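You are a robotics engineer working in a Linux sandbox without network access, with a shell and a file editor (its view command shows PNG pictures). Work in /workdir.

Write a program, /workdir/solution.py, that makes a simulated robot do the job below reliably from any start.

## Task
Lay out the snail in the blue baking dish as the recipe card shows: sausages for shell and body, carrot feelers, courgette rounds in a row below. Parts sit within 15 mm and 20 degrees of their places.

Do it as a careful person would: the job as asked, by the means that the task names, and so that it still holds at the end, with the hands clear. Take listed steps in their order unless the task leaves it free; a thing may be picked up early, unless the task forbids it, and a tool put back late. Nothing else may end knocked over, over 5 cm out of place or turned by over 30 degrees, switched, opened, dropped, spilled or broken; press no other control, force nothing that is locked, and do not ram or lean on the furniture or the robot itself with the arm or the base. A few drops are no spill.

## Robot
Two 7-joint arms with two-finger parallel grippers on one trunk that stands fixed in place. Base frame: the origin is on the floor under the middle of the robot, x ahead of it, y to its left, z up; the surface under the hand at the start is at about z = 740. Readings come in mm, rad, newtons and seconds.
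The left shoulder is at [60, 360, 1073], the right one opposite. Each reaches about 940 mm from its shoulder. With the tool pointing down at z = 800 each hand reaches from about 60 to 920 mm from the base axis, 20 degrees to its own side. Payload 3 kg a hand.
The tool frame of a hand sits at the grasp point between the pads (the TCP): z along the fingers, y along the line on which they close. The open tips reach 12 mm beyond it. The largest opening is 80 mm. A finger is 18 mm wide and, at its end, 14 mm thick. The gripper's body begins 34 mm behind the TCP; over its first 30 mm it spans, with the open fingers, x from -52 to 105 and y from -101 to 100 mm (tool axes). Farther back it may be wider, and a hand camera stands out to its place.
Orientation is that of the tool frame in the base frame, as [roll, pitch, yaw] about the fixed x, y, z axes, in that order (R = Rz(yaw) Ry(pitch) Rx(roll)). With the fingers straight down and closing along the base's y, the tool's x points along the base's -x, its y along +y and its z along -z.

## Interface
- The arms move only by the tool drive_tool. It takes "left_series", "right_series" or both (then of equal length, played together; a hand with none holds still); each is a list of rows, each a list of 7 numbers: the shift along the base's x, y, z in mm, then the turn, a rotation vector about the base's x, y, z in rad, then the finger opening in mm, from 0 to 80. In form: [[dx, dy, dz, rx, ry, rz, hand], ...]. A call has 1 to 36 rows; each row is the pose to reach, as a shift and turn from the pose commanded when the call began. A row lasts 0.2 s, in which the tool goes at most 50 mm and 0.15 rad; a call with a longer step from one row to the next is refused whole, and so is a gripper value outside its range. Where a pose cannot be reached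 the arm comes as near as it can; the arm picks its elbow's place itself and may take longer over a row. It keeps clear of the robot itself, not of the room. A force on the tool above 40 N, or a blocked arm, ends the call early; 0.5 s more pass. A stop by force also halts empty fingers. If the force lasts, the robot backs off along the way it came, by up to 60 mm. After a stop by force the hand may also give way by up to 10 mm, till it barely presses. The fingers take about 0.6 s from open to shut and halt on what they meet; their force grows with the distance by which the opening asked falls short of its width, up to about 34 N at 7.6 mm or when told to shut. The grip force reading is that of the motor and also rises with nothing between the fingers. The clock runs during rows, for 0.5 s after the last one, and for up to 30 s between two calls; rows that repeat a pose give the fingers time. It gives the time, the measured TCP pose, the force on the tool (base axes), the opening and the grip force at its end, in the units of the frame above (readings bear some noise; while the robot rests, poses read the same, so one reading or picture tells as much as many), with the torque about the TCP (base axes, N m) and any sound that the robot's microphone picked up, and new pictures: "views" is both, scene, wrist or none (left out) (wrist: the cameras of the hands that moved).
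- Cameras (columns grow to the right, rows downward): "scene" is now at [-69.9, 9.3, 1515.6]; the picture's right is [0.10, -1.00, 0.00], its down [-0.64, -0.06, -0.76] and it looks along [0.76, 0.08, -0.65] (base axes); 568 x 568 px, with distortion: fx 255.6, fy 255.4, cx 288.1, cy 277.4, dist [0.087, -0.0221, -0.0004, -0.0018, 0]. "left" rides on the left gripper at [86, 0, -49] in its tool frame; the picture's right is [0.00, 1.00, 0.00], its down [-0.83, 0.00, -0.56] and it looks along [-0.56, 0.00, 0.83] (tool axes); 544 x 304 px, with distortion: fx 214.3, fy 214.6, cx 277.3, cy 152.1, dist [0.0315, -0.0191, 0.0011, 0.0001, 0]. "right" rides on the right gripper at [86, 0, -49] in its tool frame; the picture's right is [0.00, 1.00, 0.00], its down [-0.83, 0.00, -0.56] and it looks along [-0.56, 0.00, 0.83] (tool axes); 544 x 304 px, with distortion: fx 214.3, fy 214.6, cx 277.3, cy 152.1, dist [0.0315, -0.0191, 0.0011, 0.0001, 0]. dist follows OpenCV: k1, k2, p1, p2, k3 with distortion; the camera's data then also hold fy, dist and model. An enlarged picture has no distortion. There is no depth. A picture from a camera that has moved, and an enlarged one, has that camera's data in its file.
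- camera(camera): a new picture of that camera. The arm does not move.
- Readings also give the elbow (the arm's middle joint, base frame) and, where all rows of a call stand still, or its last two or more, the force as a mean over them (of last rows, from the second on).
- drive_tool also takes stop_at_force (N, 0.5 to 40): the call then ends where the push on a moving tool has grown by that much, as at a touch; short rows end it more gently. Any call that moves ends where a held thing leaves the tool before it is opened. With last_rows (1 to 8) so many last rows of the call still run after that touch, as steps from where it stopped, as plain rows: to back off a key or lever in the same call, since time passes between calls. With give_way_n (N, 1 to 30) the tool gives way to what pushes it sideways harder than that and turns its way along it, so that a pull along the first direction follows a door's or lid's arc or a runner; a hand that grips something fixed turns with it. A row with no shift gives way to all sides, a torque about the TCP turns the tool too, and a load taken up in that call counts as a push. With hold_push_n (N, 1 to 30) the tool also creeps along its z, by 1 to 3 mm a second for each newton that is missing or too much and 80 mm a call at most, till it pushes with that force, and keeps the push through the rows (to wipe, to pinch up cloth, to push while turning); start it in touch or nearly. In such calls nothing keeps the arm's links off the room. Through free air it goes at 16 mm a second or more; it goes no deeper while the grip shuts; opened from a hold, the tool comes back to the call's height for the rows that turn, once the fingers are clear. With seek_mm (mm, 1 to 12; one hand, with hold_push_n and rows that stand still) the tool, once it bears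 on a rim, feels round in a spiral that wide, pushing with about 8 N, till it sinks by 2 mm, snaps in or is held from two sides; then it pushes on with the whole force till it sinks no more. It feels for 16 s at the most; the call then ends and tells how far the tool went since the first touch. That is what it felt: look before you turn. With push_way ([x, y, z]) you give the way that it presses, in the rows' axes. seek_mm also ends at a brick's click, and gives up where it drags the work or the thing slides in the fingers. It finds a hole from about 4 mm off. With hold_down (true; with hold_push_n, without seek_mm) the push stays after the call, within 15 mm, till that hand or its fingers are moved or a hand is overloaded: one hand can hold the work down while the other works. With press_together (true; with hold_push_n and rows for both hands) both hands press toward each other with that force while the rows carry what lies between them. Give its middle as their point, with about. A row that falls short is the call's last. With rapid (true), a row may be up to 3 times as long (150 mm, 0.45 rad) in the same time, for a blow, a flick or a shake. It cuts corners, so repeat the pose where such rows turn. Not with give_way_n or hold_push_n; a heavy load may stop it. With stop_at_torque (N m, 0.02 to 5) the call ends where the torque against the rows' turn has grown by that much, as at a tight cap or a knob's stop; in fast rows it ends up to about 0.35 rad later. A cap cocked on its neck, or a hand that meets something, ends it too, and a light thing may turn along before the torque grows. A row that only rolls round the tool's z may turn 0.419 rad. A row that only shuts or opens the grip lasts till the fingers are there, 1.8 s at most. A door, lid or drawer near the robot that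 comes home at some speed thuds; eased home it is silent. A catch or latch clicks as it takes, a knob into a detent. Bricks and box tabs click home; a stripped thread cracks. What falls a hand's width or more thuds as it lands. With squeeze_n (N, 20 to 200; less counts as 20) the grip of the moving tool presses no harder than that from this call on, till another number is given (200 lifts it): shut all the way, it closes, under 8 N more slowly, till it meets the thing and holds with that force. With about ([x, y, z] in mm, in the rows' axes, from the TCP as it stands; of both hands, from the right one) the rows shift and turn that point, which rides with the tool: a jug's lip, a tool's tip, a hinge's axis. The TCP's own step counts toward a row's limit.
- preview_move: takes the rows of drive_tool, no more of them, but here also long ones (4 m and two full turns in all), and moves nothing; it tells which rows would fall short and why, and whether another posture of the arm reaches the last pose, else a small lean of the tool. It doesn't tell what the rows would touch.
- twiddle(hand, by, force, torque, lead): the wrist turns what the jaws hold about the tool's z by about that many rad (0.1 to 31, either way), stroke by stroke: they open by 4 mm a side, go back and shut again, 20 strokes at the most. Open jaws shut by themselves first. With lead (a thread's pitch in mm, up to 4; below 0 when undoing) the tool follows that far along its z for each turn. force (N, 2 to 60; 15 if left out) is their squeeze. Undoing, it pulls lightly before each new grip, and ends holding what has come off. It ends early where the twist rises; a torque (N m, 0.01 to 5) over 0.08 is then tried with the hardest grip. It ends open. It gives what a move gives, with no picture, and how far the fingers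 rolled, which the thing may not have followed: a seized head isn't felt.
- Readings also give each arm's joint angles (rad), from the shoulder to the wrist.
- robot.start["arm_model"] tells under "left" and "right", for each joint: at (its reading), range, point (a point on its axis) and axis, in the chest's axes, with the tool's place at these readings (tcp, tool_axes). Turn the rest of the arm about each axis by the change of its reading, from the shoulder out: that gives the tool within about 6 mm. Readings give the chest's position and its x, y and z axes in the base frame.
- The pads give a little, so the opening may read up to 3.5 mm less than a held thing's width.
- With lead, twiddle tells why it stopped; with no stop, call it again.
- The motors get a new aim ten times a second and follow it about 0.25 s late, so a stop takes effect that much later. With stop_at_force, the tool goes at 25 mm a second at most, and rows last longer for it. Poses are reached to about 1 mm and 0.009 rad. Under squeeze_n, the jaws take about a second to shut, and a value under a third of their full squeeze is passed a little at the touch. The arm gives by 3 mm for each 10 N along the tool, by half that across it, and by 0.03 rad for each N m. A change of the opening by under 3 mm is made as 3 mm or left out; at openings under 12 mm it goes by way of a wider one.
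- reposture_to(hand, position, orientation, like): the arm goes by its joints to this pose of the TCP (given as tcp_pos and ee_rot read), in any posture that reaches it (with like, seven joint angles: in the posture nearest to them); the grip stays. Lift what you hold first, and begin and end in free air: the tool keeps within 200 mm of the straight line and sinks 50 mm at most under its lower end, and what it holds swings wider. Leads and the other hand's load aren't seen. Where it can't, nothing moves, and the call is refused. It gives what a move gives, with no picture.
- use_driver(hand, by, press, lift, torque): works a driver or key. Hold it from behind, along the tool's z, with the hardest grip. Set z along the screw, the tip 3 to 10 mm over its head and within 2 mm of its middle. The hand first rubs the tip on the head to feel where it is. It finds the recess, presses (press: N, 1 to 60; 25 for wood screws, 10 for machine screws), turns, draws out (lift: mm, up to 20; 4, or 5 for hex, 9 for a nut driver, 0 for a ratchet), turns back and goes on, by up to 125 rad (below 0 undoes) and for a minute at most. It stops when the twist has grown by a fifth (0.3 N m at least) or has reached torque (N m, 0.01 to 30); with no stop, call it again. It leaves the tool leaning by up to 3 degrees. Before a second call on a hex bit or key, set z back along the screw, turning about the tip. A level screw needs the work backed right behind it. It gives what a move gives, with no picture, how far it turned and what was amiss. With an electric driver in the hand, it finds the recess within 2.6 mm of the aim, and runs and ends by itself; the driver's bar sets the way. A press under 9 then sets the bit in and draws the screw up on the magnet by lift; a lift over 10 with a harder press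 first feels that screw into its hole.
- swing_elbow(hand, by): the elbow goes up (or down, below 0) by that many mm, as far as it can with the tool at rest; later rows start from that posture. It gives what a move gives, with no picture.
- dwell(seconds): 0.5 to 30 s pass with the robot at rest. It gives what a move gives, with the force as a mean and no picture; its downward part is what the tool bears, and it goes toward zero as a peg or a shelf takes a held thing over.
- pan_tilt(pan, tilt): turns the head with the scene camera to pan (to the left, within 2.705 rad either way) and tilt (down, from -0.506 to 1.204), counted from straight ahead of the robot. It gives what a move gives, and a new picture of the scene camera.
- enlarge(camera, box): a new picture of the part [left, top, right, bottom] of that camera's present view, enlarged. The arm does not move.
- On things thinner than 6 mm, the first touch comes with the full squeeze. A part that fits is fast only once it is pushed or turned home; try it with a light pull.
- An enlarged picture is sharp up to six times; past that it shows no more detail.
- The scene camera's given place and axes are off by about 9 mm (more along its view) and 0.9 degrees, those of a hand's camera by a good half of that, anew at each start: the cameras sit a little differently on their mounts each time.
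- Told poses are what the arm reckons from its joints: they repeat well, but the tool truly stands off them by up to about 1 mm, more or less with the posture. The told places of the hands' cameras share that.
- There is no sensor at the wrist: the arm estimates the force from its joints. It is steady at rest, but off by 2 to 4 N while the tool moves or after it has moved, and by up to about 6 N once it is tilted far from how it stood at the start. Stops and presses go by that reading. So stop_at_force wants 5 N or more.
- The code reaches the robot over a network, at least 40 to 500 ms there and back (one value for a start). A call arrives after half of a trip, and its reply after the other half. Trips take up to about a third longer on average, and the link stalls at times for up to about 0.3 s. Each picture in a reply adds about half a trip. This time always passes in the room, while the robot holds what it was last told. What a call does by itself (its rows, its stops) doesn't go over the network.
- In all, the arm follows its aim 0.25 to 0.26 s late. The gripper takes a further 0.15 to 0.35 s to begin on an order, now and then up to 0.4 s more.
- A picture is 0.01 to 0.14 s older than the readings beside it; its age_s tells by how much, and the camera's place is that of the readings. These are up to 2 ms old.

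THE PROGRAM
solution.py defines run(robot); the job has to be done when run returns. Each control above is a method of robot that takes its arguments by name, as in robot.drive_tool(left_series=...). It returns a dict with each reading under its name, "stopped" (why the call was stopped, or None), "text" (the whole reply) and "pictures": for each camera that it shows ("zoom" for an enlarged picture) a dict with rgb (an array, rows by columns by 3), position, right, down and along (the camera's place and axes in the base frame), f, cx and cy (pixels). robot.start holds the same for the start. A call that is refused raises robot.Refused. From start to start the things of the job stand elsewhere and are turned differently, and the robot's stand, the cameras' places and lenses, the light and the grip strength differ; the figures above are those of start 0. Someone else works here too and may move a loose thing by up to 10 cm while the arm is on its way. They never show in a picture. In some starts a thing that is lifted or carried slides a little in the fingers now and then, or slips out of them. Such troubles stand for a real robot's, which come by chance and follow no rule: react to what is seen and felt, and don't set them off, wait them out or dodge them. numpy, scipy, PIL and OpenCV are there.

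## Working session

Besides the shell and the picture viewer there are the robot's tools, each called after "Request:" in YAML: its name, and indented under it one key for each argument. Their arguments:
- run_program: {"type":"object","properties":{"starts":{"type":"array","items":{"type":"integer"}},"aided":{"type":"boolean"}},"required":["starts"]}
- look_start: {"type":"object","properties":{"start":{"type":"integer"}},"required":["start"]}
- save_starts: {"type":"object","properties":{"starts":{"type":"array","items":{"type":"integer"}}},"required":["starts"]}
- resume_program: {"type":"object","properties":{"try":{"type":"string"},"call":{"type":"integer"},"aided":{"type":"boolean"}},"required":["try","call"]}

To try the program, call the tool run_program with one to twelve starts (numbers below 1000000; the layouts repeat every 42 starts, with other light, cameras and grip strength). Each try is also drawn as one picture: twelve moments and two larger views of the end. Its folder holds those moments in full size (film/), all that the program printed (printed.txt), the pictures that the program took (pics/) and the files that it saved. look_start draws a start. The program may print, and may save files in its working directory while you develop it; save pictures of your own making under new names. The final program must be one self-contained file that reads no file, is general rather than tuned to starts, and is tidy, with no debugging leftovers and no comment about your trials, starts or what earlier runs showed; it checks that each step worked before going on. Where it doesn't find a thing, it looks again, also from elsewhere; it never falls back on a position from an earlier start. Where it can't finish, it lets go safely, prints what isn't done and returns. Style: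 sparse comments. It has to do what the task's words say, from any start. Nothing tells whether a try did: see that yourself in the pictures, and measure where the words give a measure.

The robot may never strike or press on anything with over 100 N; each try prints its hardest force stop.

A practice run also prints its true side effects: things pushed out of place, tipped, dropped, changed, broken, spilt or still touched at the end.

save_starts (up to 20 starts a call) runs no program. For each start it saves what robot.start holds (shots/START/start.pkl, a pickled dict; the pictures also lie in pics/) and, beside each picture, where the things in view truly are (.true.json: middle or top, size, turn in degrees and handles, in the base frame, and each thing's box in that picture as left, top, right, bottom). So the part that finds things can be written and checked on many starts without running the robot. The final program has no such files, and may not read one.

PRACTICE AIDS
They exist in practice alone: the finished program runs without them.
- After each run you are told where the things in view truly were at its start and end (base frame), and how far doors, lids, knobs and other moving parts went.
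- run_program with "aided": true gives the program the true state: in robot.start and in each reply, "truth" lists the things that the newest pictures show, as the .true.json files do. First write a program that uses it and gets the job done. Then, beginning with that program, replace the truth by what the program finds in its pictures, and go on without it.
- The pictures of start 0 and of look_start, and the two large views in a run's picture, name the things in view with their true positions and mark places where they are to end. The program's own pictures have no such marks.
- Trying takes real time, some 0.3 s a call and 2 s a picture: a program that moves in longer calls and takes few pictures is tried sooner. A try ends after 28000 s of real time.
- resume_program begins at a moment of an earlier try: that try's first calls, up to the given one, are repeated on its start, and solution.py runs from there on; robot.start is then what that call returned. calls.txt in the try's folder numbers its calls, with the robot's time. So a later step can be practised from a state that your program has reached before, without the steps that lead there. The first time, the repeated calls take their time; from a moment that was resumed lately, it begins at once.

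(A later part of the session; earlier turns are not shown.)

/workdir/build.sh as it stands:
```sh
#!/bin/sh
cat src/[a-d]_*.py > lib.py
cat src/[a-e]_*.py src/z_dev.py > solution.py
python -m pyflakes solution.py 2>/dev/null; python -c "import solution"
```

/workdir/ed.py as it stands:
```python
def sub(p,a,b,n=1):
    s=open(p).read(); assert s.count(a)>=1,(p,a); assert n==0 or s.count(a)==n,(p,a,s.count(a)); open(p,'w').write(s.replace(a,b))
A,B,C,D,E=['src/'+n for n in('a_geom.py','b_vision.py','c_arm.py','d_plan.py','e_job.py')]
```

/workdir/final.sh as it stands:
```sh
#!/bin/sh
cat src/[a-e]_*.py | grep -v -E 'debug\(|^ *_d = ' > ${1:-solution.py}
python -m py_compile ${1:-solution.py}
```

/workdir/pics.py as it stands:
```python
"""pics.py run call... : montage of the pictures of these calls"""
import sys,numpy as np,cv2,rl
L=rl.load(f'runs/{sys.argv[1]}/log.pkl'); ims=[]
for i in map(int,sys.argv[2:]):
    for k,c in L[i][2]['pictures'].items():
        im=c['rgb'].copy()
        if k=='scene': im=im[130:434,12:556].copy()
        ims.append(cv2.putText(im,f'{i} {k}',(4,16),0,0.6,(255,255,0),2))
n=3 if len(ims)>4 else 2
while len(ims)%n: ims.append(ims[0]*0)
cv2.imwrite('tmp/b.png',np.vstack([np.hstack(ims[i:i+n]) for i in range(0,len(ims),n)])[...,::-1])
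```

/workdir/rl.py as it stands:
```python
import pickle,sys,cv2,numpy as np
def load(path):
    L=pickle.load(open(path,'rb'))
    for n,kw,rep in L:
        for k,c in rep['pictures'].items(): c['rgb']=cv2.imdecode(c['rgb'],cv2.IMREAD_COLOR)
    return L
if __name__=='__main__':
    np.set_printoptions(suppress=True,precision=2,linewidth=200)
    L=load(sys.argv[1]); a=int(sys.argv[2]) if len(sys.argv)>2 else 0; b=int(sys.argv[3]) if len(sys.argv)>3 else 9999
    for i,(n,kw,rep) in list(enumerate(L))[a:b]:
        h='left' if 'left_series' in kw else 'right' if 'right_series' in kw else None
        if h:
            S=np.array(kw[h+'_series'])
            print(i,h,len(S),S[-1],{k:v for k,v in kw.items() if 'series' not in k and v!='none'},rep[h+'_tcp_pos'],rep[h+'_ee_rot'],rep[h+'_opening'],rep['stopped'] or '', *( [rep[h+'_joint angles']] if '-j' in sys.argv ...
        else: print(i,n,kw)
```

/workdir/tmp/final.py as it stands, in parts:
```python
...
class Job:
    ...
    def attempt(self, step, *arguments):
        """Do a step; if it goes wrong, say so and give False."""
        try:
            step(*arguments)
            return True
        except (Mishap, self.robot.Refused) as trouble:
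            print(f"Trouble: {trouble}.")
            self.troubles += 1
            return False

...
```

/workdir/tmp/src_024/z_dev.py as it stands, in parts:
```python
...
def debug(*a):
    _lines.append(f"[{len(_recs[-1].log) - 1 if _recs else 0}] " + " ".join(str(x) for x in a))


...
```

Request:
run_program:
  starts: [136,182,174,145,169,180,184,178]

```text
start 136: the program ran to its end; ended at 548 s after 185 calls; force stops 0; side effects: none; picture: runs/027_start136/film.png
truly, at the start (base frame, mm): tight curled sausage middle [561.0, 268.0, 761.0], turned 36.0 degrees; horseshoe sausage middle [702.0, 296.0, 761.0], turned 44.0 degrees; short curved sausage middle [583.0, 415.0, 761.0], turned 108.0 degrees; long curved sausage middle [801.0, 432.0, 761.0], turned 81.0 degrees; long curved sausage middle [671.0, 429.0, 761.0], turned -59.0 degrees; straight sausage middle [559.0, -327.0, 761.0], turned 171.0 degrees; straight sausage middle [769.0, -419.0, 759.0], turned 111.0 degrees; carrot stick middle [839.0, -365.0, 758.0], turned -93.0 degrees; carrot stick middle [901.0, -338.0, 755.0], turned -168.0 degrees; courgette round middle [785.0, -225.0, 759.0], turned -90.0 degrees; courgette round middle [755.0, -293.0, 759.0], turned 8.0 degrees; courgette round middle [690.0, -386.0, 759.0], turned -21.0 degrees; courgette round middle [862.0, -237.0, 759.0], turned 128.0 degrees; courgette round middle [516.0, -178.0, 747.0], turned -91.0 degrees; courgette round middle [655.0, -297.0, 759.0], turned 160.0 degrees; courgette round middle [536.0, -36.0, 754.0], turned -28.0 degrees
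truly, at the end (base frame, mm): tight curled sausage middle [752.0, 42.0, 767.0], turned -180.0 degrees; horseshoe sausage middle [738.0, 83.0, 767.0], turned 1.0 degrees; short curved sausage middle [793.0, 19.0, 767.0], turned -136.0 degrees; short curved sausage middle [717.0, 17.0, 767.0], turned 137.0 degrees; long curved sausage middle [788.0, 109.0, 767.0], turned -45.0 degrees; long curved sausage middle [689.0, 109.0, 767.0], turned 45.0 degrees; straight sausage middle [670.0, 7.0, 767.0], turned 90.0 degrees; straight sausage middle [709.0, -65.0, 767.0], turned 158.0 degrees; carrot stick middle [793.0, -66.0, 764.0], turned -162.0 degrees; carrot stick middle [782.0, -118.0, 764.0], turned -40.0 degrees; courgette round middle [626.0, -29.0, 765.0], turned 148.0 degrees; courgette round middle [624.0, 71.0, 765.0], turned 141.0 degrees; courgette round middle [625.0, 169.0, 765.0], turned -16.0 degrees; courgette round middle [626.0, 119.0, 765.0], turned -149.0 degrees; courgette round middle [626.0, -130.0, 765.0], turned 148.0 degrees; courgette round middle [628.0, 20.0, 765.0], turned 57.0 degrees
The snail is laid out.

start 182: the program ran to its end; ended at 543 s after 185 calls; force stops 0; side effects: none; picture: runs/027_start182/film.png
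truly, at the start (base frame, mm): tight curled sausage middle [483.0, 134.0, 752.0], turned 94.0 degrees; horseshoe sausage middle [688.0, 316.0, 761.0], turned -21.0 degrees; short curved sausage middle [476.0, 386.0, 749.0], turned 97.0 degrees; short curved sausage middle [830.0, 469.0, 761.0], turned -34.0 degrees; long curved sausage middle [832.0, 368.0, 761.0], turned 31.0 degrees; long curved sausage middle [554.0, 440.0, 761.0], turned 43.0 degrees; straight sausage middle [570.0, -340.0, 761.0], turned 2.0 degrees; straight sausage middle [740.0, -322.0, 761.0], turned 0.0 degrees; carrot stick middle [798.0, -210.0, 758.0], turned -105.0 degrees; carrot stick middle [692.0, -375.0, 754.0], turned -131.0 degrees; courgette round middle [676.0, -265.0, 759.0], turned 35.0 degrees; courgette round middle [856.0, -207.0, 753.0], turned -109.0 degrees; courgette round middle [670.0, -175.0, 759.0], turned 10.0 degrees; courgette round middle [834.0, -296.0, 759.0], turned -160.0 degrees; courgette round middle [493.0, -6.0, 756.0], turned 86.0 degrees; courgette round middle [605.0, -247.0, 759.0], turned 160.0 degrees
truly, at the end (base frame, mm): tight curled sausage middle [704.0, 92.0, 767.0], turned -178.0 degrees; horseshoe sausage middle [687.0, 132.0, 767.0], turned 1.0 degrees; short curved sausage middle [664.0, 69.0, 767.0], turned 133.0 degrees; short curved sausage middle [744.0, 68.0, 767.0], turned -135.0 degrees; long curved sausage middle [639.0, 157.0, 767.0], turned 44.0 degrees; long curved sausage middle [736.0, 159.0, 767.0], turned -46.0 degrees; straight sausage middle [658.0, -20.0, 767.0], turned -22.0 degrees; straight sausage middle [619.0, 55.0, 767.0], turned -90.0 degrees; carrot stick middle [741.0, -18.0, 764.0], turned 18.0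 degrees; carrot stick middle [732.0, -70.0, 764.0], turned 141.0 degrees; courgette round middle [572.0, 121.0, 765.0], turned 144.0 degrees; courgette round middle [575.0, 219.0, 765.0], turned -175.0 degrees; courgette round middle [576.0, -31.0, 765.0], turned 171.0 degrees; courgette round middle [578.0, 169.0, 765.0], turned 92.0 degrees; courgette round middle [575.0, -81.0, 765.0], turned 121.0 degrees; courgette round middle [577.0, 69.0, 765.0], turned -129.0 degrees
Trouble: something seems to have moved.
The snail is laid out.

start 174: the program ran to its end; ended at 631 s after 200 calls; force stops 0; side effects: none; picture: runs/027_start174/film.png
truly, at the start (base frame, mm): tight curled sausage middle [481.0, 199.0, 754.0], turned 171.0 degrees; horseshoe sausage middle [799.0, 225.0, 761.0], turned 9.0 degrees; short curved sausage middle [465.0, 138.0, 749.0], turned -114.0 degrees; short curved sausage middle [710.0, 362.0, 761.0], turned 26.0 degrees; long curved sausage middle [750.0, 302.0, 761.0], turned 0.0 degrees; long curved sausage middle [533.0, 300.0, 761.0], turned 154.0 degrees; straight sausage middle [556.0, -443.0, 761.0], turned 50.0 degrees; straight sausage middle [798.0, -426.0, 761.0], turned 147.0 degrees; carrot stick middle [800.0, -272.0, 758.0], turned -90.0 degrees; carrot stick middle [833.0, -353.0, 758.0], turned 58.0 degrees; courgette round middle [637.0, -370.0, 759.0], turned -44.0 degrees; courgette round middle [735.0, -347.0, 759.0], turned -40.0 degrees; courgette round middle [659.0, -264.0, 759.0], turned 44.0 degrees; courgette round middle [654.0, -468.0, 755.0], turned -1.0 degrees; courgette round middle [488.0, -184.0, 754.0], turned 159.0 degrees; courgette round middle [472.0, -245.0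, 747.0], turned 66.0 degrees
truly, at the end (base frame, mm): tight curled sausage middle [707.0, -7.0, 767.0], turned 179.0 degrees; horseshoe sausage middle [689.0, 34.0, 767.0], turned -1.0 degrees; short curved sausage middle [666.0, -27.0, 767.0], turned 134.0 degrees; short curved sausage middle [743.0, -32.0, 767.0], turned -135.0 degrees; long curved sausage middle [739.0, 60.0, 767.0], turned -44.0 degrees; long curved sausage middle [640.0, 60.0, 767.0], turned 45.0 degrees; straight sausage middle [618.0, -43.0, 767.0], turned 90.0 degrees; straight sausage middle [659.0, -117.0, 767.0], turned -22.0 degrees; carrot stick middle [742.0, -116.0, 764.0], turned -162.0 degrees; carrot stick middle [732.0, -168.0, 764.0], turned -40.0 degrees; courgette round middle [576.0, 19.0, 765.0], turned 36.0 degrees; courgette round middle [573.0, 72.0, 765.0], turned 108.0 degrees; courgette round middle [572.0, -28.0, 765.0], turned 108.0 degrees; courgette round middle [574.0, 119.0, 765.0], turned -174.0 degrees; courgette round middle [577.0, -130.0, 765.0], turned 133.0 degrees; courgette round middle [579.0, -79.0, 765.0], turned -67.0 degrees
Trouble: the right hand didn't get there: stopped in row 2 (right hand): the held thing left the tool; the commanded pose is now the measured one.
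The snail is laid out.

start 145: the program ran to its end; ended at 587 s after 184 calls; force stops 0; side effects: none; picture: runs/027_start145/film.png
truly, at the start (base frame, mm): tight curled sausage middle [524.0, 338.0, 761.0], turned 153.0 degrees; horseshoe sausage middle [814.0, 448.0, 761.0], turned -175.0 degrees; short curved sausage middle [590.0, 388.0, 761.0], turned 0.0 degrees; short curved sausage middle [719.0, 499.0, 761.0], turned 97.0 degrees; long curved sausage middle [734.0, 389.0, 761.0], turned 3.0 degrees; long curved sausage middle [537.0, 450.0, 761.0], turned -25.0 degrees; straight sausage middle [513.0, -288.0, 761.0], turned -101.0 degrees; straight sausage middle [851.0, -350.0, 758.0], turned -141.0 degrees; carrot stick middle [725.0, -172.0, 758.0], turned -35.0 degrees; carrot stick middle [785.0, -252.0, 758.0], turned 54.0 degrees; courgette round middle [852.0, -189.0, 754.0], turned -63.0 degrees; courgette round middle [654.0, -376.0, 753.0], turned -72.0 degrees; courgette round middle [723.0, -342.0, 759.0], turned -21.0 degrees; courgette round middle [782.0, -160.0, 759.0], turned -93.0 degrees; courgette round middle [446.0, -143.0, 747.0], turned 158.0 degrees; courgette round middle [608.0, -291.0, 759.0], turned -86.0 degrees
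truly, at the end (base frame, mm): tight curled sausage middle [704.0, 93.0, 767.0], turned 178.0 degrees; horseshoe sausage middle [688.0, 135.0, 767.0], turned 2.0 degrees; short curved sausage middle [745.0, 70.0, 767.0], turned -134.0 degrees; short curved sausage middle [666.0, 69.0, 767.0], turned 136.0 degrees; long curved sausage middle [741.0, 160.0, 767.0], turned -44.0 degrees; long curved sausage middle [639.0, 157.0, 767.0], turned 45.0 degrees; straight sausage middle [621.0, 57.0, 767.0], turned -89.0 degrees; straight sausage middle [658.0, -16.0, 767.0], turned -22.0 degrees; carrot stick middle [743.0, -16.0, 764.0], turned -162.0 degrees; carrot stick middle [732.0, -67.0, 764.0], turned -40.0 degrees; courgette round middle [575.0, 220.0, 765.0], turned -111.0 degrees; courgette round middle [577.0, 169.0, 765.0], turned -142.0 degrees; courgette round middle [578.0, 120.0, 765.0], turned 15.0 degrees; courgette round middle [574.0, 22.0, 765.0], turned -5.0 degrees; courgette round middle [579.0, -29.0, 765.0], turned -27.0 degrees; courgette round middle [578.0, 71.0, 765.0], turned -4.0 degrees
The snail is laid out.

start 169: the program ran to its end; ended at 690 s after 224 calls; force stops 0; side effects: none; picture: runs/027_start169/film.png
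truly, at the start (base frame, mm): tight curled sausage middle [533.0, 265.0, 752.0], turned 86.0 degrees; horseshoe sausage middle [877.0, 540.0, 761.0], turned -136.0 degrees; short curved sausage middle [545.0, 378.0, 760.0], turned 24.0 degrees; short curved sausage middle [716.0, 432.0, 761.0], turned 85.0 degrees; long curved sausage middle [737.0, 556.0, 759.0], turned 101.0 degrees; long curved sausage middle [592.0, 503.0, 761.0], turned 69.0 degrees; straight sausage middle [514.0, -194.0, 749.0], turned -72.0 degrees; straight sausage middle [790.0, -272.0, 761.0], turned 0.0 degrees; carrot stick middle [901.0, -191.0, 755.0], turned 31.0 degrees; carrot stick middle [703.0, -322.0, 746.0], turned -170.0 degrees; courgette round middle [784.0, -107.0, 759.0], turned -13.0 degrees; courgette round middle [879.0, -268.0, 759.0], turned 147.0 degrees; courgette round middle [720.0, -125.0, 759.0], turned 10.0 degrees; courgette round middle [772.0, -205.0, 759.0], turned 0.0 degrees; courgette round middle [516.0, -89.0, 747.0], turned -38.0 degrees; courgette round middle [657.0, -216.0, 759.0], turned 160.0 degrees
truly, at the end (base frame, mm): tight curled sausage middle [754.0, 141.0, 767.0], turned -179.0 degrees; horseshoe sausage middle [738.0, 184.0, 767.0], turned 2.0 degrees; short curved sausage middle [717.0, 117.0, 767.0], turned 136.0 degrees; short curved sausage middle [795.0, 121.0, 767.0], turned -136.0 degrees; long curved sausage middle [790.0, 207.0, 767.0], turned -45.0 degrees; long curved sausage middle [687.0, 205.0, 767.0], turned 47.0 degrees; straight sausage middle [670.0, 107.0, 767.0], turned -90.0 degrees; straight sausage middle [708.0, 34.0, 767.0], turned -22.0 degrees; carrot stick middle [793.0, 34.0, 764.0], turned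 -162.0 degrees; carrot stick middle [785.0, -18.0, 764.0], turned 140.0 degrees; courgette round middle [627.0, 119.0, 765.0], turned 38.0 degrees; courgette round middle [625.0, 270.0, 765.0], turned -160.0 degrees; courgette round middle [627.0, 69.0, 765.0], turned -109.0 degrees; courgette round middle [628.0, 220.0, 765.0], turned 72.0 degrees; courgette round middle [628.0, 20.0, 765.0], turned 164.0 degrees; courgette round middle [623.0, 171.0, 765.0], turned -6.0 degrees
Trouble: something seems to have moved.
The snail is laid out.

start 180: the program ran to its end; ended at 601 s after 200 calls; force stops 0; side effects: none; picture: runs/027_start180/film.png
truly, at the start (base frame, mm): tight curled sausage middle [542.0, 243.0, 761.0], turned -120.0 degrees; horseshoe sausage middle [771.0, 219.0, 761.0], turned 2.0 degrees; short curved sausage middle [617.0, 305.0, 761.0], turned -171.0 degrees; short curved sausage middle [784.0, 304.0, 761.0], turned 52.0 degrees; long curved sausage middle [857.0, 270.0, 749.0], turned 89.0 degrees; long curved sausage middle [549.0, 365.0, 761.0], turned -12.0 degrees; straight sausage middle [559.0, -409.0, 761.0], turned -156.0 degrees; straight sausage middle [846.0, -339.0, 760.0], turned 179.0 degrees; carrot stick middle [761.0, -385.0, 758.0], turned -81.0 degrees; carrot stick middle [694.0, -476.0, 746.0], turned 1.0 degrees; courgette round middle [763.0, -267.0, 759.0], turned 24.0 degrees; courgette round middle [687.0, -348.0, 759.0], turned 81.0 degrees; courgette round middle [851.0, -282.0, 754.0], turned -50.0 degrees; courgette round middle [834.0, -421.0, 759.0], turned -68.0 degrees; courgette round middle [629.0, -324.0, 759.0], turned 178.0 degrees; courgette round middle [472.0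, -210.0, 747.0], turned 175.0 degrees
truly, at the end (base frame, mm): tight curled sausage middle [705.0, -7.0, 767.0], turned -180.0 degrees; horseshoe sausage middle [688.0, 34.0, 767.0], turned -1.0 degrees; short curved sausage middle [665.0, -30.0, 767.0], turned 134.0 degrees; short curved sausage middle [744.0, -30.0, 767.0], turned -135.0 degrees; long curved sausage middle [636.0, 58.0, 767.0], turned 47.0 degrees; long curved sausage middle [737.0, 59.0, 767.0], turned -46.0 degrees; straight sausage middle [618.0, -42.0, 767.0], turned -90.0 degrees; straight sausage middle [659.0, -115.0, 767.0], turned 157.0 degrees; carrot stick middle [741.0, -116.0, 764.0], turned -162.0 degrees; carrot stick middle [732.0, -170.0, 764.0], turned -40.0 degrees; courgette round middle [577.0, -29.0, 765.0], turned 76.0 degrees; courgette round middle [578.0, 20.0, 765.0], turned 173.0 degrees; courgette round middle [576.0, 119.0, 765.0], turned -104.0 degrees; courgette round middle [574.0, 72.0, 765.0], turned 73.0 degrees; courgette round middle [576.0, -129.0, 765.0], turned 159.0 degrees; courgette round middle [574.0, -180.0, 765.0], turned 39.0 degrees
The snail is laid out.

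start 184: the program ran to its end; ended at 634 s after 198 calls; force stops 0; side effects: none; picture: runs/027_start184/film.png
truly, at the start (base frame, mm): tight curled sausage middle [502.0, 507.0, 749.0], turned 23.0 degrees; horseshoe sausage middle [751.0, 367.0, 761.0], turned -60.0 degrees; short curved sausage middle [456.0, 212.0, 749.0], turned 112.0 degrees; short curved sausage middle [635.0, 404.0, 761.0], turned -98.0 degrees; long curved sausage middle [828.0, 485.0, 761.0], turned 89.0 degrees; long curved sausage middle [485.0, 405.0, 758.0], turned -47.0 degrees; straight sausage middle [481.0, -272.0, 757.0], turned -3.0 degrees; straight sausage middle [686.0, -350.0, 761.0], turned -159.0 degrees; carrot stick middle [854.0, -172.0, 754.0], turned -153.0 degrees; carrot stick middle [762.0, -356.0, 758.0], turned -95.0 degrees; courgette round middle [847.0, -301.0, 755.0], turned 100.0 degrees; courgette round middle [753.0, -227.0, 759.0], turned -179.0 degrees; courgette round middle [658.0, -168.0, 759.0], turned 120.0 degrees; courgette round middle [670.0, -247.0, 759.0], turned 60.0 degrees; courgette round middle [488.0, -133.0, 754.0], turned 135.0 degrees; courgette round middle [574.0, -204.0, 759.0], turned 170.0 degrees
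truly, at the end (base frame, mm): tight curled sausage middle [703.0, 93.0, 767.0], turned -179.0 degrees; horseshoe sausage middle [689.0, 135.0, 767.0], turned 2.0 degrees; short curved sausage middle [666.0, 69.0, 767.0], turned 136.0 degrees; short curved sausage middle [744.0, 73.0, 767.0], turned -135.0 degrees; long curved sausage middle [738.0, 164.0, 767.0], turned -45.0 degrees; long curved sausage middle [638.0, 159.0, 767.0], turned 45.0 degrees; straight sausage middle [619.0, 58.0, 767.0], turned -90.0 degrees; straight sausage middle [657.0, -15.0, 767.0], turned 158.0 degrees; carrot stick middle [731.0, -66.0, 764.0], turned 140.0 degrees; carrot stick middle [740.0, -16.0, 764.0], turned -162.0 degrees; courgette round middle [574.0, 220.0, 765.0], turned 76.0 degrees; courgette round middle [577.0, 170.0, 765.0], turned -85.0 degrees; courgette round middle [577.0, 20.0, 765.0], turned 147.0 degrees; courgette round middle [577.0, 120.0, 765.0], turned -30.0 degrees; courgette round middle [577.0, -30.0, 765.0], turned 164.0 degrees; courgette round middle [577.0, 69.0, 765.0], turned 178.0 degrees
The snail is laid out.

start 178: the program ran to its end; ended at 548 s after 188 calls; force stops 0; side effects: none; picture: runs/027_start178/film.png
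truly, at the start (base frame, mm): tight curled sausage middle [561.0, 268.0, 761.0], turned 36.0 degrees; horseshoe sausage middle [702.0, 295.0, 761.0], turned 44.0 degrees; short curved sausage middle [583.0, 415.0, 761.0], turned 108.0 degrees; short curved sausage middle [888.0, 447.0, 761.0], turned -67.0 degrees; long curved sausage middle [801.0, 432.0, 761.0], turned 81.0 degrees; long curved sausage middle [671.0, 429.0, 761.0], turned -59.0 degrees; straight sausage middle [559.0, -327.0, 761.0], turned 171.0 degrees; straight sausage middle [768.0, -419.0, 759.0], turned 111.0 degrees; carrot stick middle [839.0, -365.0, 758.0], turned -93.0 degrees; carrot stick middle [901.0, -338.0, 755.0], turned -168.0 degrees; courgette round middle [785.0, -225.0, 759.0], turned -90.0 degrees; courgette round middle [755.0, -293.0, 759.0], turned 8.0 degrees; courgette round middle [690.0, -386.0, 759.0], turned -21.0 degrees; courgette round middle [862.0, -237.0, 759.0], turned 128.0 degrees; courgette round middle [516.0, -178.0, 747.0], turned -91.0 degrees; courgette round middle [655.0, -297.0, 759.0], turned 160.0 degrees
truly, at the end (base frame, mm): tight curled sausage middle [755.0, 42.0, 767.0], turned -180.0 degrees; horseshoe sausage middle [738.0, 84.0, 767.0], turned 0.0 degrees; short curved sausage middle [794.0, 20.0, 767.0], turned -135.0 degrees; short curved sausage middle [715.0, 21.0, 767.0], turned 136.0 degrees; long curved sausage middle [788.0, 109.0, 767.0], turned -45.0 degrees; long curved sausage middle [690.0, 109.0, 767.0], turned 45.0 degrees; straight sausage middle [671.0, 5.0, 767.0], turned 90.0 degrees; straight sausage middle [711.0, -68.0, 767.0], turned 158.0 degrees; carrot stick middle [793.0, -66.0, 764.0], turned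 -162.0 degrees; carrot stick middle [782.0, -117.0, 764.0], turned -41.0 degrees; courgette round middle [624.0, -28.0, 765.0], turned 147.0 degrees; courgette round middle [628.0, 70.0, 765.0], turned 15.0 degrees; courgette round middle [626.0, 170.0, 765.0], turned -22.0 degrees; courgette round middle [627.0, 119.0, 765.0], turned -154.0 degrees; courgette round middle [626.0, -130.0, 765.0], turned 156.0 degrees; courgette round middle [629.0, 20.0, 765.0], turned -117.0 degrees
The snail is laid out.
```

```bash
cd /workdir && for s in 136 182 174 145 169 180 184 178; do echo "== $s"; grep -E "drag|!!|untangle|doubt|stop|inspection|opening|try [3-9]|held|known False" runs/027_start$s/debug.txt | grep -v "laid out"| cut -c1-170; done; echo; grep -B4 -A8 "left the tool" runs/027_start174/debug.txt | cut -c1-170; grep -B3 -A5 "seems" runs/027_start182/debug.txt runs/027_start169/debug.txt -h| cut -c1-170
```

```text
== 136
[54]    set-down stop [ 0.2 -0.3  2.5] 
[56]    track round [626.6 -28.8 765. ] known False 0.0 0.00
[101]    set-down stop [-0.3  0.2  1.6] 
== 182
[20] !! Trouble: something seems to have moved.
[69]    opening 32.7 for 36.8
[99]    opening 46.0 for 51.7
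[109]    opening 46.9 for 51.7
== 174
[95]    opening 44.9 for 49.6
[96] !! Trouble: the right hand didn't get there: stopped in row 2 (right hand): the held thing left the tool; the commanded pose is now the measured one.
[105]    opening 47.2 for 51.3
[113] ('tight', -24.0, 34.8, -90) try 3
[116]    opening 47.5 for 51.7
[131]    held 0.67 [ 0.  -0.1  0.5] [ 4.1 -0.   0. ] 17.5
== 145
[23]    dish in doubt
[49]    held 0.88 [0.5 0.  1. ] [ 0.  -0.5 -0. ] 33.0
[109]    held 0.49 [-0.6  0.  -0.9] [ 0.  -4.9  0. ] 17.6
== 169
[61]    held 0.73 [1.7 0.  5.2] [-0.  -0.9  0. ] 32.6
[98] !! Trouble: something seems to have moved.
[102]    held 0.82 [1.5 0.  3.2] [-0.1  0.   0. ] 45.6
[109] ('tight', -24.0, 34.8, -90) try 3
[214]    set-down stop [ 1.3 -0.5  1.5] 
== 180
[50]    held 0.87 [1.3 0.  2.3] [-0.  -0.2 -0. ] 32.6
[69]    track round [576.3 -28.3 765. ] known False 0.0 0.00
[116]   drag long [857.2 270.2 749. ] 90 now 1000.0 cost 2.1 by [10. 50.  0.] 24
[126]    dish in doubt
[135] ('long', -85.2, -27.5, 135) try 3
[147]    held 0.55 [ 1.  -0.   1.5] [ 0.7  0.  -0. ] 17.9
[148]    set-down stop [-0.3 -0.6  1.8] 
== 184
[88]    held 0.71 [ 0.6  0.  -0. ] [ 0.  -0.   2.8] 18.7
[110]    held 0.24 [0.1 0.  0.1] [-1.   3.3  0.4] 17.6
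[117]    held 0.45 [ 0.1 -0.2 -1.7] [ 0.1 -5.4  0.6] 17.6
== 178
[29]    opening 32.8 for 37.1
[124]    held 0.61 [ 2.  -0.   3.2] [-0.   8.2  0. ] 18.0

[83]   left takes horseshoe [799.  225.1 761. ] tilt 0 cost 0.2 direct True lean 0
[90]   right takes tight [481.8 199.6 754.3] tilt 42 cost 4.1 direct False lean 9
[95]    opening 44.9 for 49.6
[95]    relay costs [2.2 2.  1.9 2.  2.1 2.1]
[96] !! Trouble: the right hand didn't get there: stopped in row 2 (right hand): the held thing left the tool; the commanded pose is now the measured one.
[101] ('tight', -24.0, 34.8, -90) try 2
[101]   right takes tight [477.9 198.7 753.5] tilt 42 cost 7.5 direct False lean 5
[105]    opening 47.2 for 51.3
[105]    relay costs [2.7 2.9 2.6 2.9 2.9 2.9]
[109]    track round [574.4 119.3 765. ] known True 3.1 0.00
[109]    track tight [550.8 207.7 761. ] known True 5.5 0.05
[113] ('tight', -24.0, 34.8, -90) try 3
[113]   left takes tight [549.5 213.8 761. ] tilt 0 cost 0.8 direct True lean 0
[19]   right takes round [491.1  -7.4 755.2] tilt 33 cost 1.0 direct True lean 21
[20]    track round [ 441.4 -172.1  747. ] known True 2.6 0.00
[20]    track tight [481.9 133.3 752. ] known True 4.3 0.07
[20] !! Trouble: something seems to have moved.
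[20] ('round', 150, -95.3, 0) try 2
[20]   right takes round [491.8  -7.7 755.3] tilt 34 cost 1.0 direct True lean 22
[28]   right takes round [ 669.1 -175.6  759. ] tilt 0 cost 0.6 direct True lean 7
[36]   right takes round [ 442.6 -174.3  747. ] tilt 0 cost 0.5 direct True lean 0
[44]   right takes round [ 603.9 -247.8  759. ] tilt 0 cost 0.6 direct True lean 7
--
[72]   left takes round [ 600.6 -142.5  759. ] tilt 0 cost 1.1 direct True lean 14
[87]   left takes horseshoe [877.  539.8 761. ] tilt 0 cost 1.1 direct True lean 14
[97]   left takes tight [533.  266.7 752. ] tilt 45 cost 4.1 direct False lean 8
[98] !! Trouble: something seems to have moved.
[98] ('tight', -24.0, 34.8, -90) try 2
[98]   left takes tight [533.4 264.4 752. ] tilt 45 cost 4.1 direct False lean 8
[101]    relay costs [2.4 2.4 2.4 2.4 2.4 2.4]
[102]    held 0.82 [1.5 0.  3.2] [-0.1  0.   0. ] 45.6
[109] ('tight', -24.0, 34.8, -90) try 3
```

```bash
cd /workdir && export OMP_NUM_THREADS=1 && python rl.py runs/027_start174/log.pkl 91 108 | cut -c1-210; python pics.py 027_start174 92 99 103 106; grep -n -E "tight" runs/02[0147]_*/debug.txt | grep takes | awk '{print $1,$(NF-7),$(NF-4),$(NF-2),$NF}' | tr '\n' ';' | sed 's/runs\///g;s/\/debug.txt:[0-9]*://g' | cut -c1-2500
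```

```text
91 left 22 [-75.04 390.12 126.04  -0.    -0.     2.39  24.1 ] {} [613.5, 436.0, 970.6] [3.142, 0.005, 2.384] 23.8 
92 left 8 [-23.74 124.07  39.89   0.     0.     0.76  24.1 ] {} [589.7, 559.7, 1009.2] [3.14, -0.004, 3.141] 23.8 
93 right 26 [-113.16  756.2  -196.05    0.03   -0.16    1.6    63.65] {'views': 'wrist'} [476.6, 196.2, 814.1] [-3.056, 0.12, -1.538] 64.0 
94 right 4 [  4.44   6.18 -50.36   0.    -0.     0.    63.65] {'stop_at_force': 8} [480.7, 202.1, 764.2] [-3.049, 0.121, -1.529] 64.0 
95 right 1 [ 0.11  0.04 -0.16  0.    0.   -0.    0.  ] {'squeeze_n': 20} [480.9, 203.0, 765.7] [-3.054, 0.124, -1.529] 44.9 
96 right 18 [42.45  9.43 58.78 -0.57 -0.24  0.96  0.  ] {'views': 'wrist'} [480.9, 201.8, 817.8] [-3.056, 0.119, -1.534] 28.1 stopped in row 2 (right hand): the held thing left the tool; the commanded pose is n
97 right 1 [ 0.  0.  0. -0.  0. -0.  0.] {'squeeze_n': 20} [480.8, 201.9, 818.2] [-3.054, 0.119, -1.534] 0.0 
98 right 26 [ 109.13 -761.83  192.08   -0.03    0.16   -1.6     0.  ] {} [589.9, -560.1, 1009.7] [3.14, -0.005, -3.138] 0.0 
99 left 13 [-108.15 -360.63 -129.76   -0.     -0.      0.54   24.1 ] {'views': 'wrist'} [481.3, 198.8, 878.9] [3.141, -0.002, -2.602] 23.8 
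100 left 12 [ 0.14  0.14 50.33 -0.   -0.   -1.2  24.1 ] {'views': 'wrist'} [481.5, 198.8, 930.0] [-3.138, 0.0, 2.478] 23.8 
101 left 12 [  0.08   0.14 -50.     0.    -0.    -1.2   24.1 ] {'views': 'wrist'} [482.0, 198.9, 879.4] [3.14, -0.004, 1.272] 23.8 
102 left 18 [108.17 360.84 130.18  -0.    -0.     1.87  24.1 ] {} [590.2, 560.4, 1009.7] [-3.142, -0.002, -3.14] 23.8 
103 right 26 [-115.8   763.38 -195.94   -0.07   -0.05    1.27   65.27] {'views': 'wrist'} [474.7, 203.2, 814.3] [-3.061, 0.002, -1.873] 65.0 
104 right 3 [  3.69  -1.15 -49.94  -0.     0.     0.    65.27] {'stop_at_force': 8} [478.0, 202.1, 764.4] [-3.061, 0.002, -1.873] 65.0 
105 right 1 [ 0.01  0.02 -0.08 -0.    0.    0.    0.  ] {'squeeze_n': 20} [477.9, 202.1, 764.4] [-3.061, 0.002, -1.873] 47.2 
106 right 15 [68.94 11.69 57.1  -0.36  0.04  0.8   0.  ] {'views': 'wrist'} [546.5, 214.0, 820.9] [-3.14, -0.351, -1.053] 47.2 
107 right 4 [  0.13  -0.05 -50.4    0.     0.     0.     0.  ] {'stop_at_force': 6} [547.1, 214.1, 773.2] [-3.14, -0.351, -1.044] 47.2 stopped in row 4 (right hand): the force on the tool changed by as much as 
020_start11[94] tilt 2.8 True 0;020_start15[86] tilt 2.2 True 9;020_start16[97] tilt 3.3 False 0;020_start16[104] tilt 0.9 True 0;020_start17[86] tilt 2.8 False 9;020_start17[97] tilt 0.9 True 0;020_start18[95] tilt 5.1 True 15;020_start18[104] tilt 6.0 True 35;020_start19[94] tilt 0.9 True 0;020_start5[93] tilt 0.9 True 0;020_start7[111] tilt 4.1 False 15;020_start7[112] tilt 4.0 False 15;020_start7[131] tilt 3.2 True 28;021_start42[183] tilt 4.3 False 21;021_start42[194] tilt 0.8 True 0;021_start43[97] tilt 2.1 True 35;021_start43[102] tilt 2.4 True 35;021_start45[115] tilt 1.1 True 0;021_start48[94] tilt 4.2 False 9;021_start48[106] tilt 5.7 True 30;021_start49[129] tilt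 4.1 False 15;021_start49[131] tilt 4.0 False 15;021_start49[142] tilt 1.4 True 0;021_start50[98] tilt 0.8 True 0;021_start54[96] tilt 0.9 True 0;021_start55[99] tilt 1.1 True 0;024_start44[100] tilt 4.8 True 9;024_start46[103] tilt 1.1 True 0;024_start51[101] tilt 1.1 True 0;024_start52[85] tilt 2.1 True 0;024_start60[95] tilt 5.2 True 15;024_start91[106] tilt 4.1 False 15;024_start91[123] tilt 0.9 True 0;024_start96[93] tilt 0.9 True 0;024_start97[111] tilt 0.9 True 0;027_start136[88] tilt 1.7 True 0;027_start145[98] tilt 0.5 True 0;027_start169[97] tilt 4.1 False 8;027_start169[98] tilt 4.1 False 8;027_start169[109] tilt 0.7 True 0;027_start174[90] tilt 4.1 False 9;027_start174[101] tilt 7.5 False 5;027_start174[113] tilt 0.8 True 0;027_start178[83] tilt 1.5 True 0;027_start180[101] tilt 0.9 True 0;027_start182[95] tilt 3.7 True 28;027_start182[106] tilt 2.2 True 0;027_start184[91] tilt 3.3 False 0;027_start184[98] tilt 0.5 True 0;
```

View /workdir/tmp/b.png

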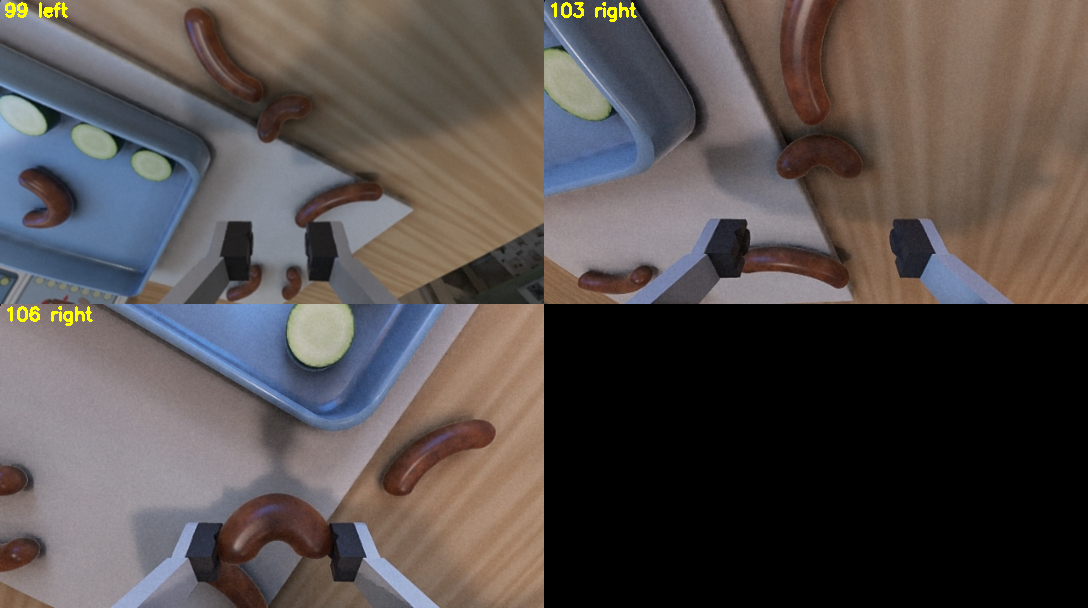

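```bash
cd /workdir && export OMP_NUM_THREADS=1 && python - <<'E'
from ed import *
sub(E,'''        except (Mishap, self.robot.Refused) as trouble:
''','''        except (Mishap, self.robot.Refused, ValueError, IndexError) as trouble:
            if isinstance(trouble, (ValueError, IndexError)): debug(_tb.format_exc())
''')
E
./build.sh && ./final.sh tmp/final.py && cp -r src tmp/src_028
```

```text
(no output)
```

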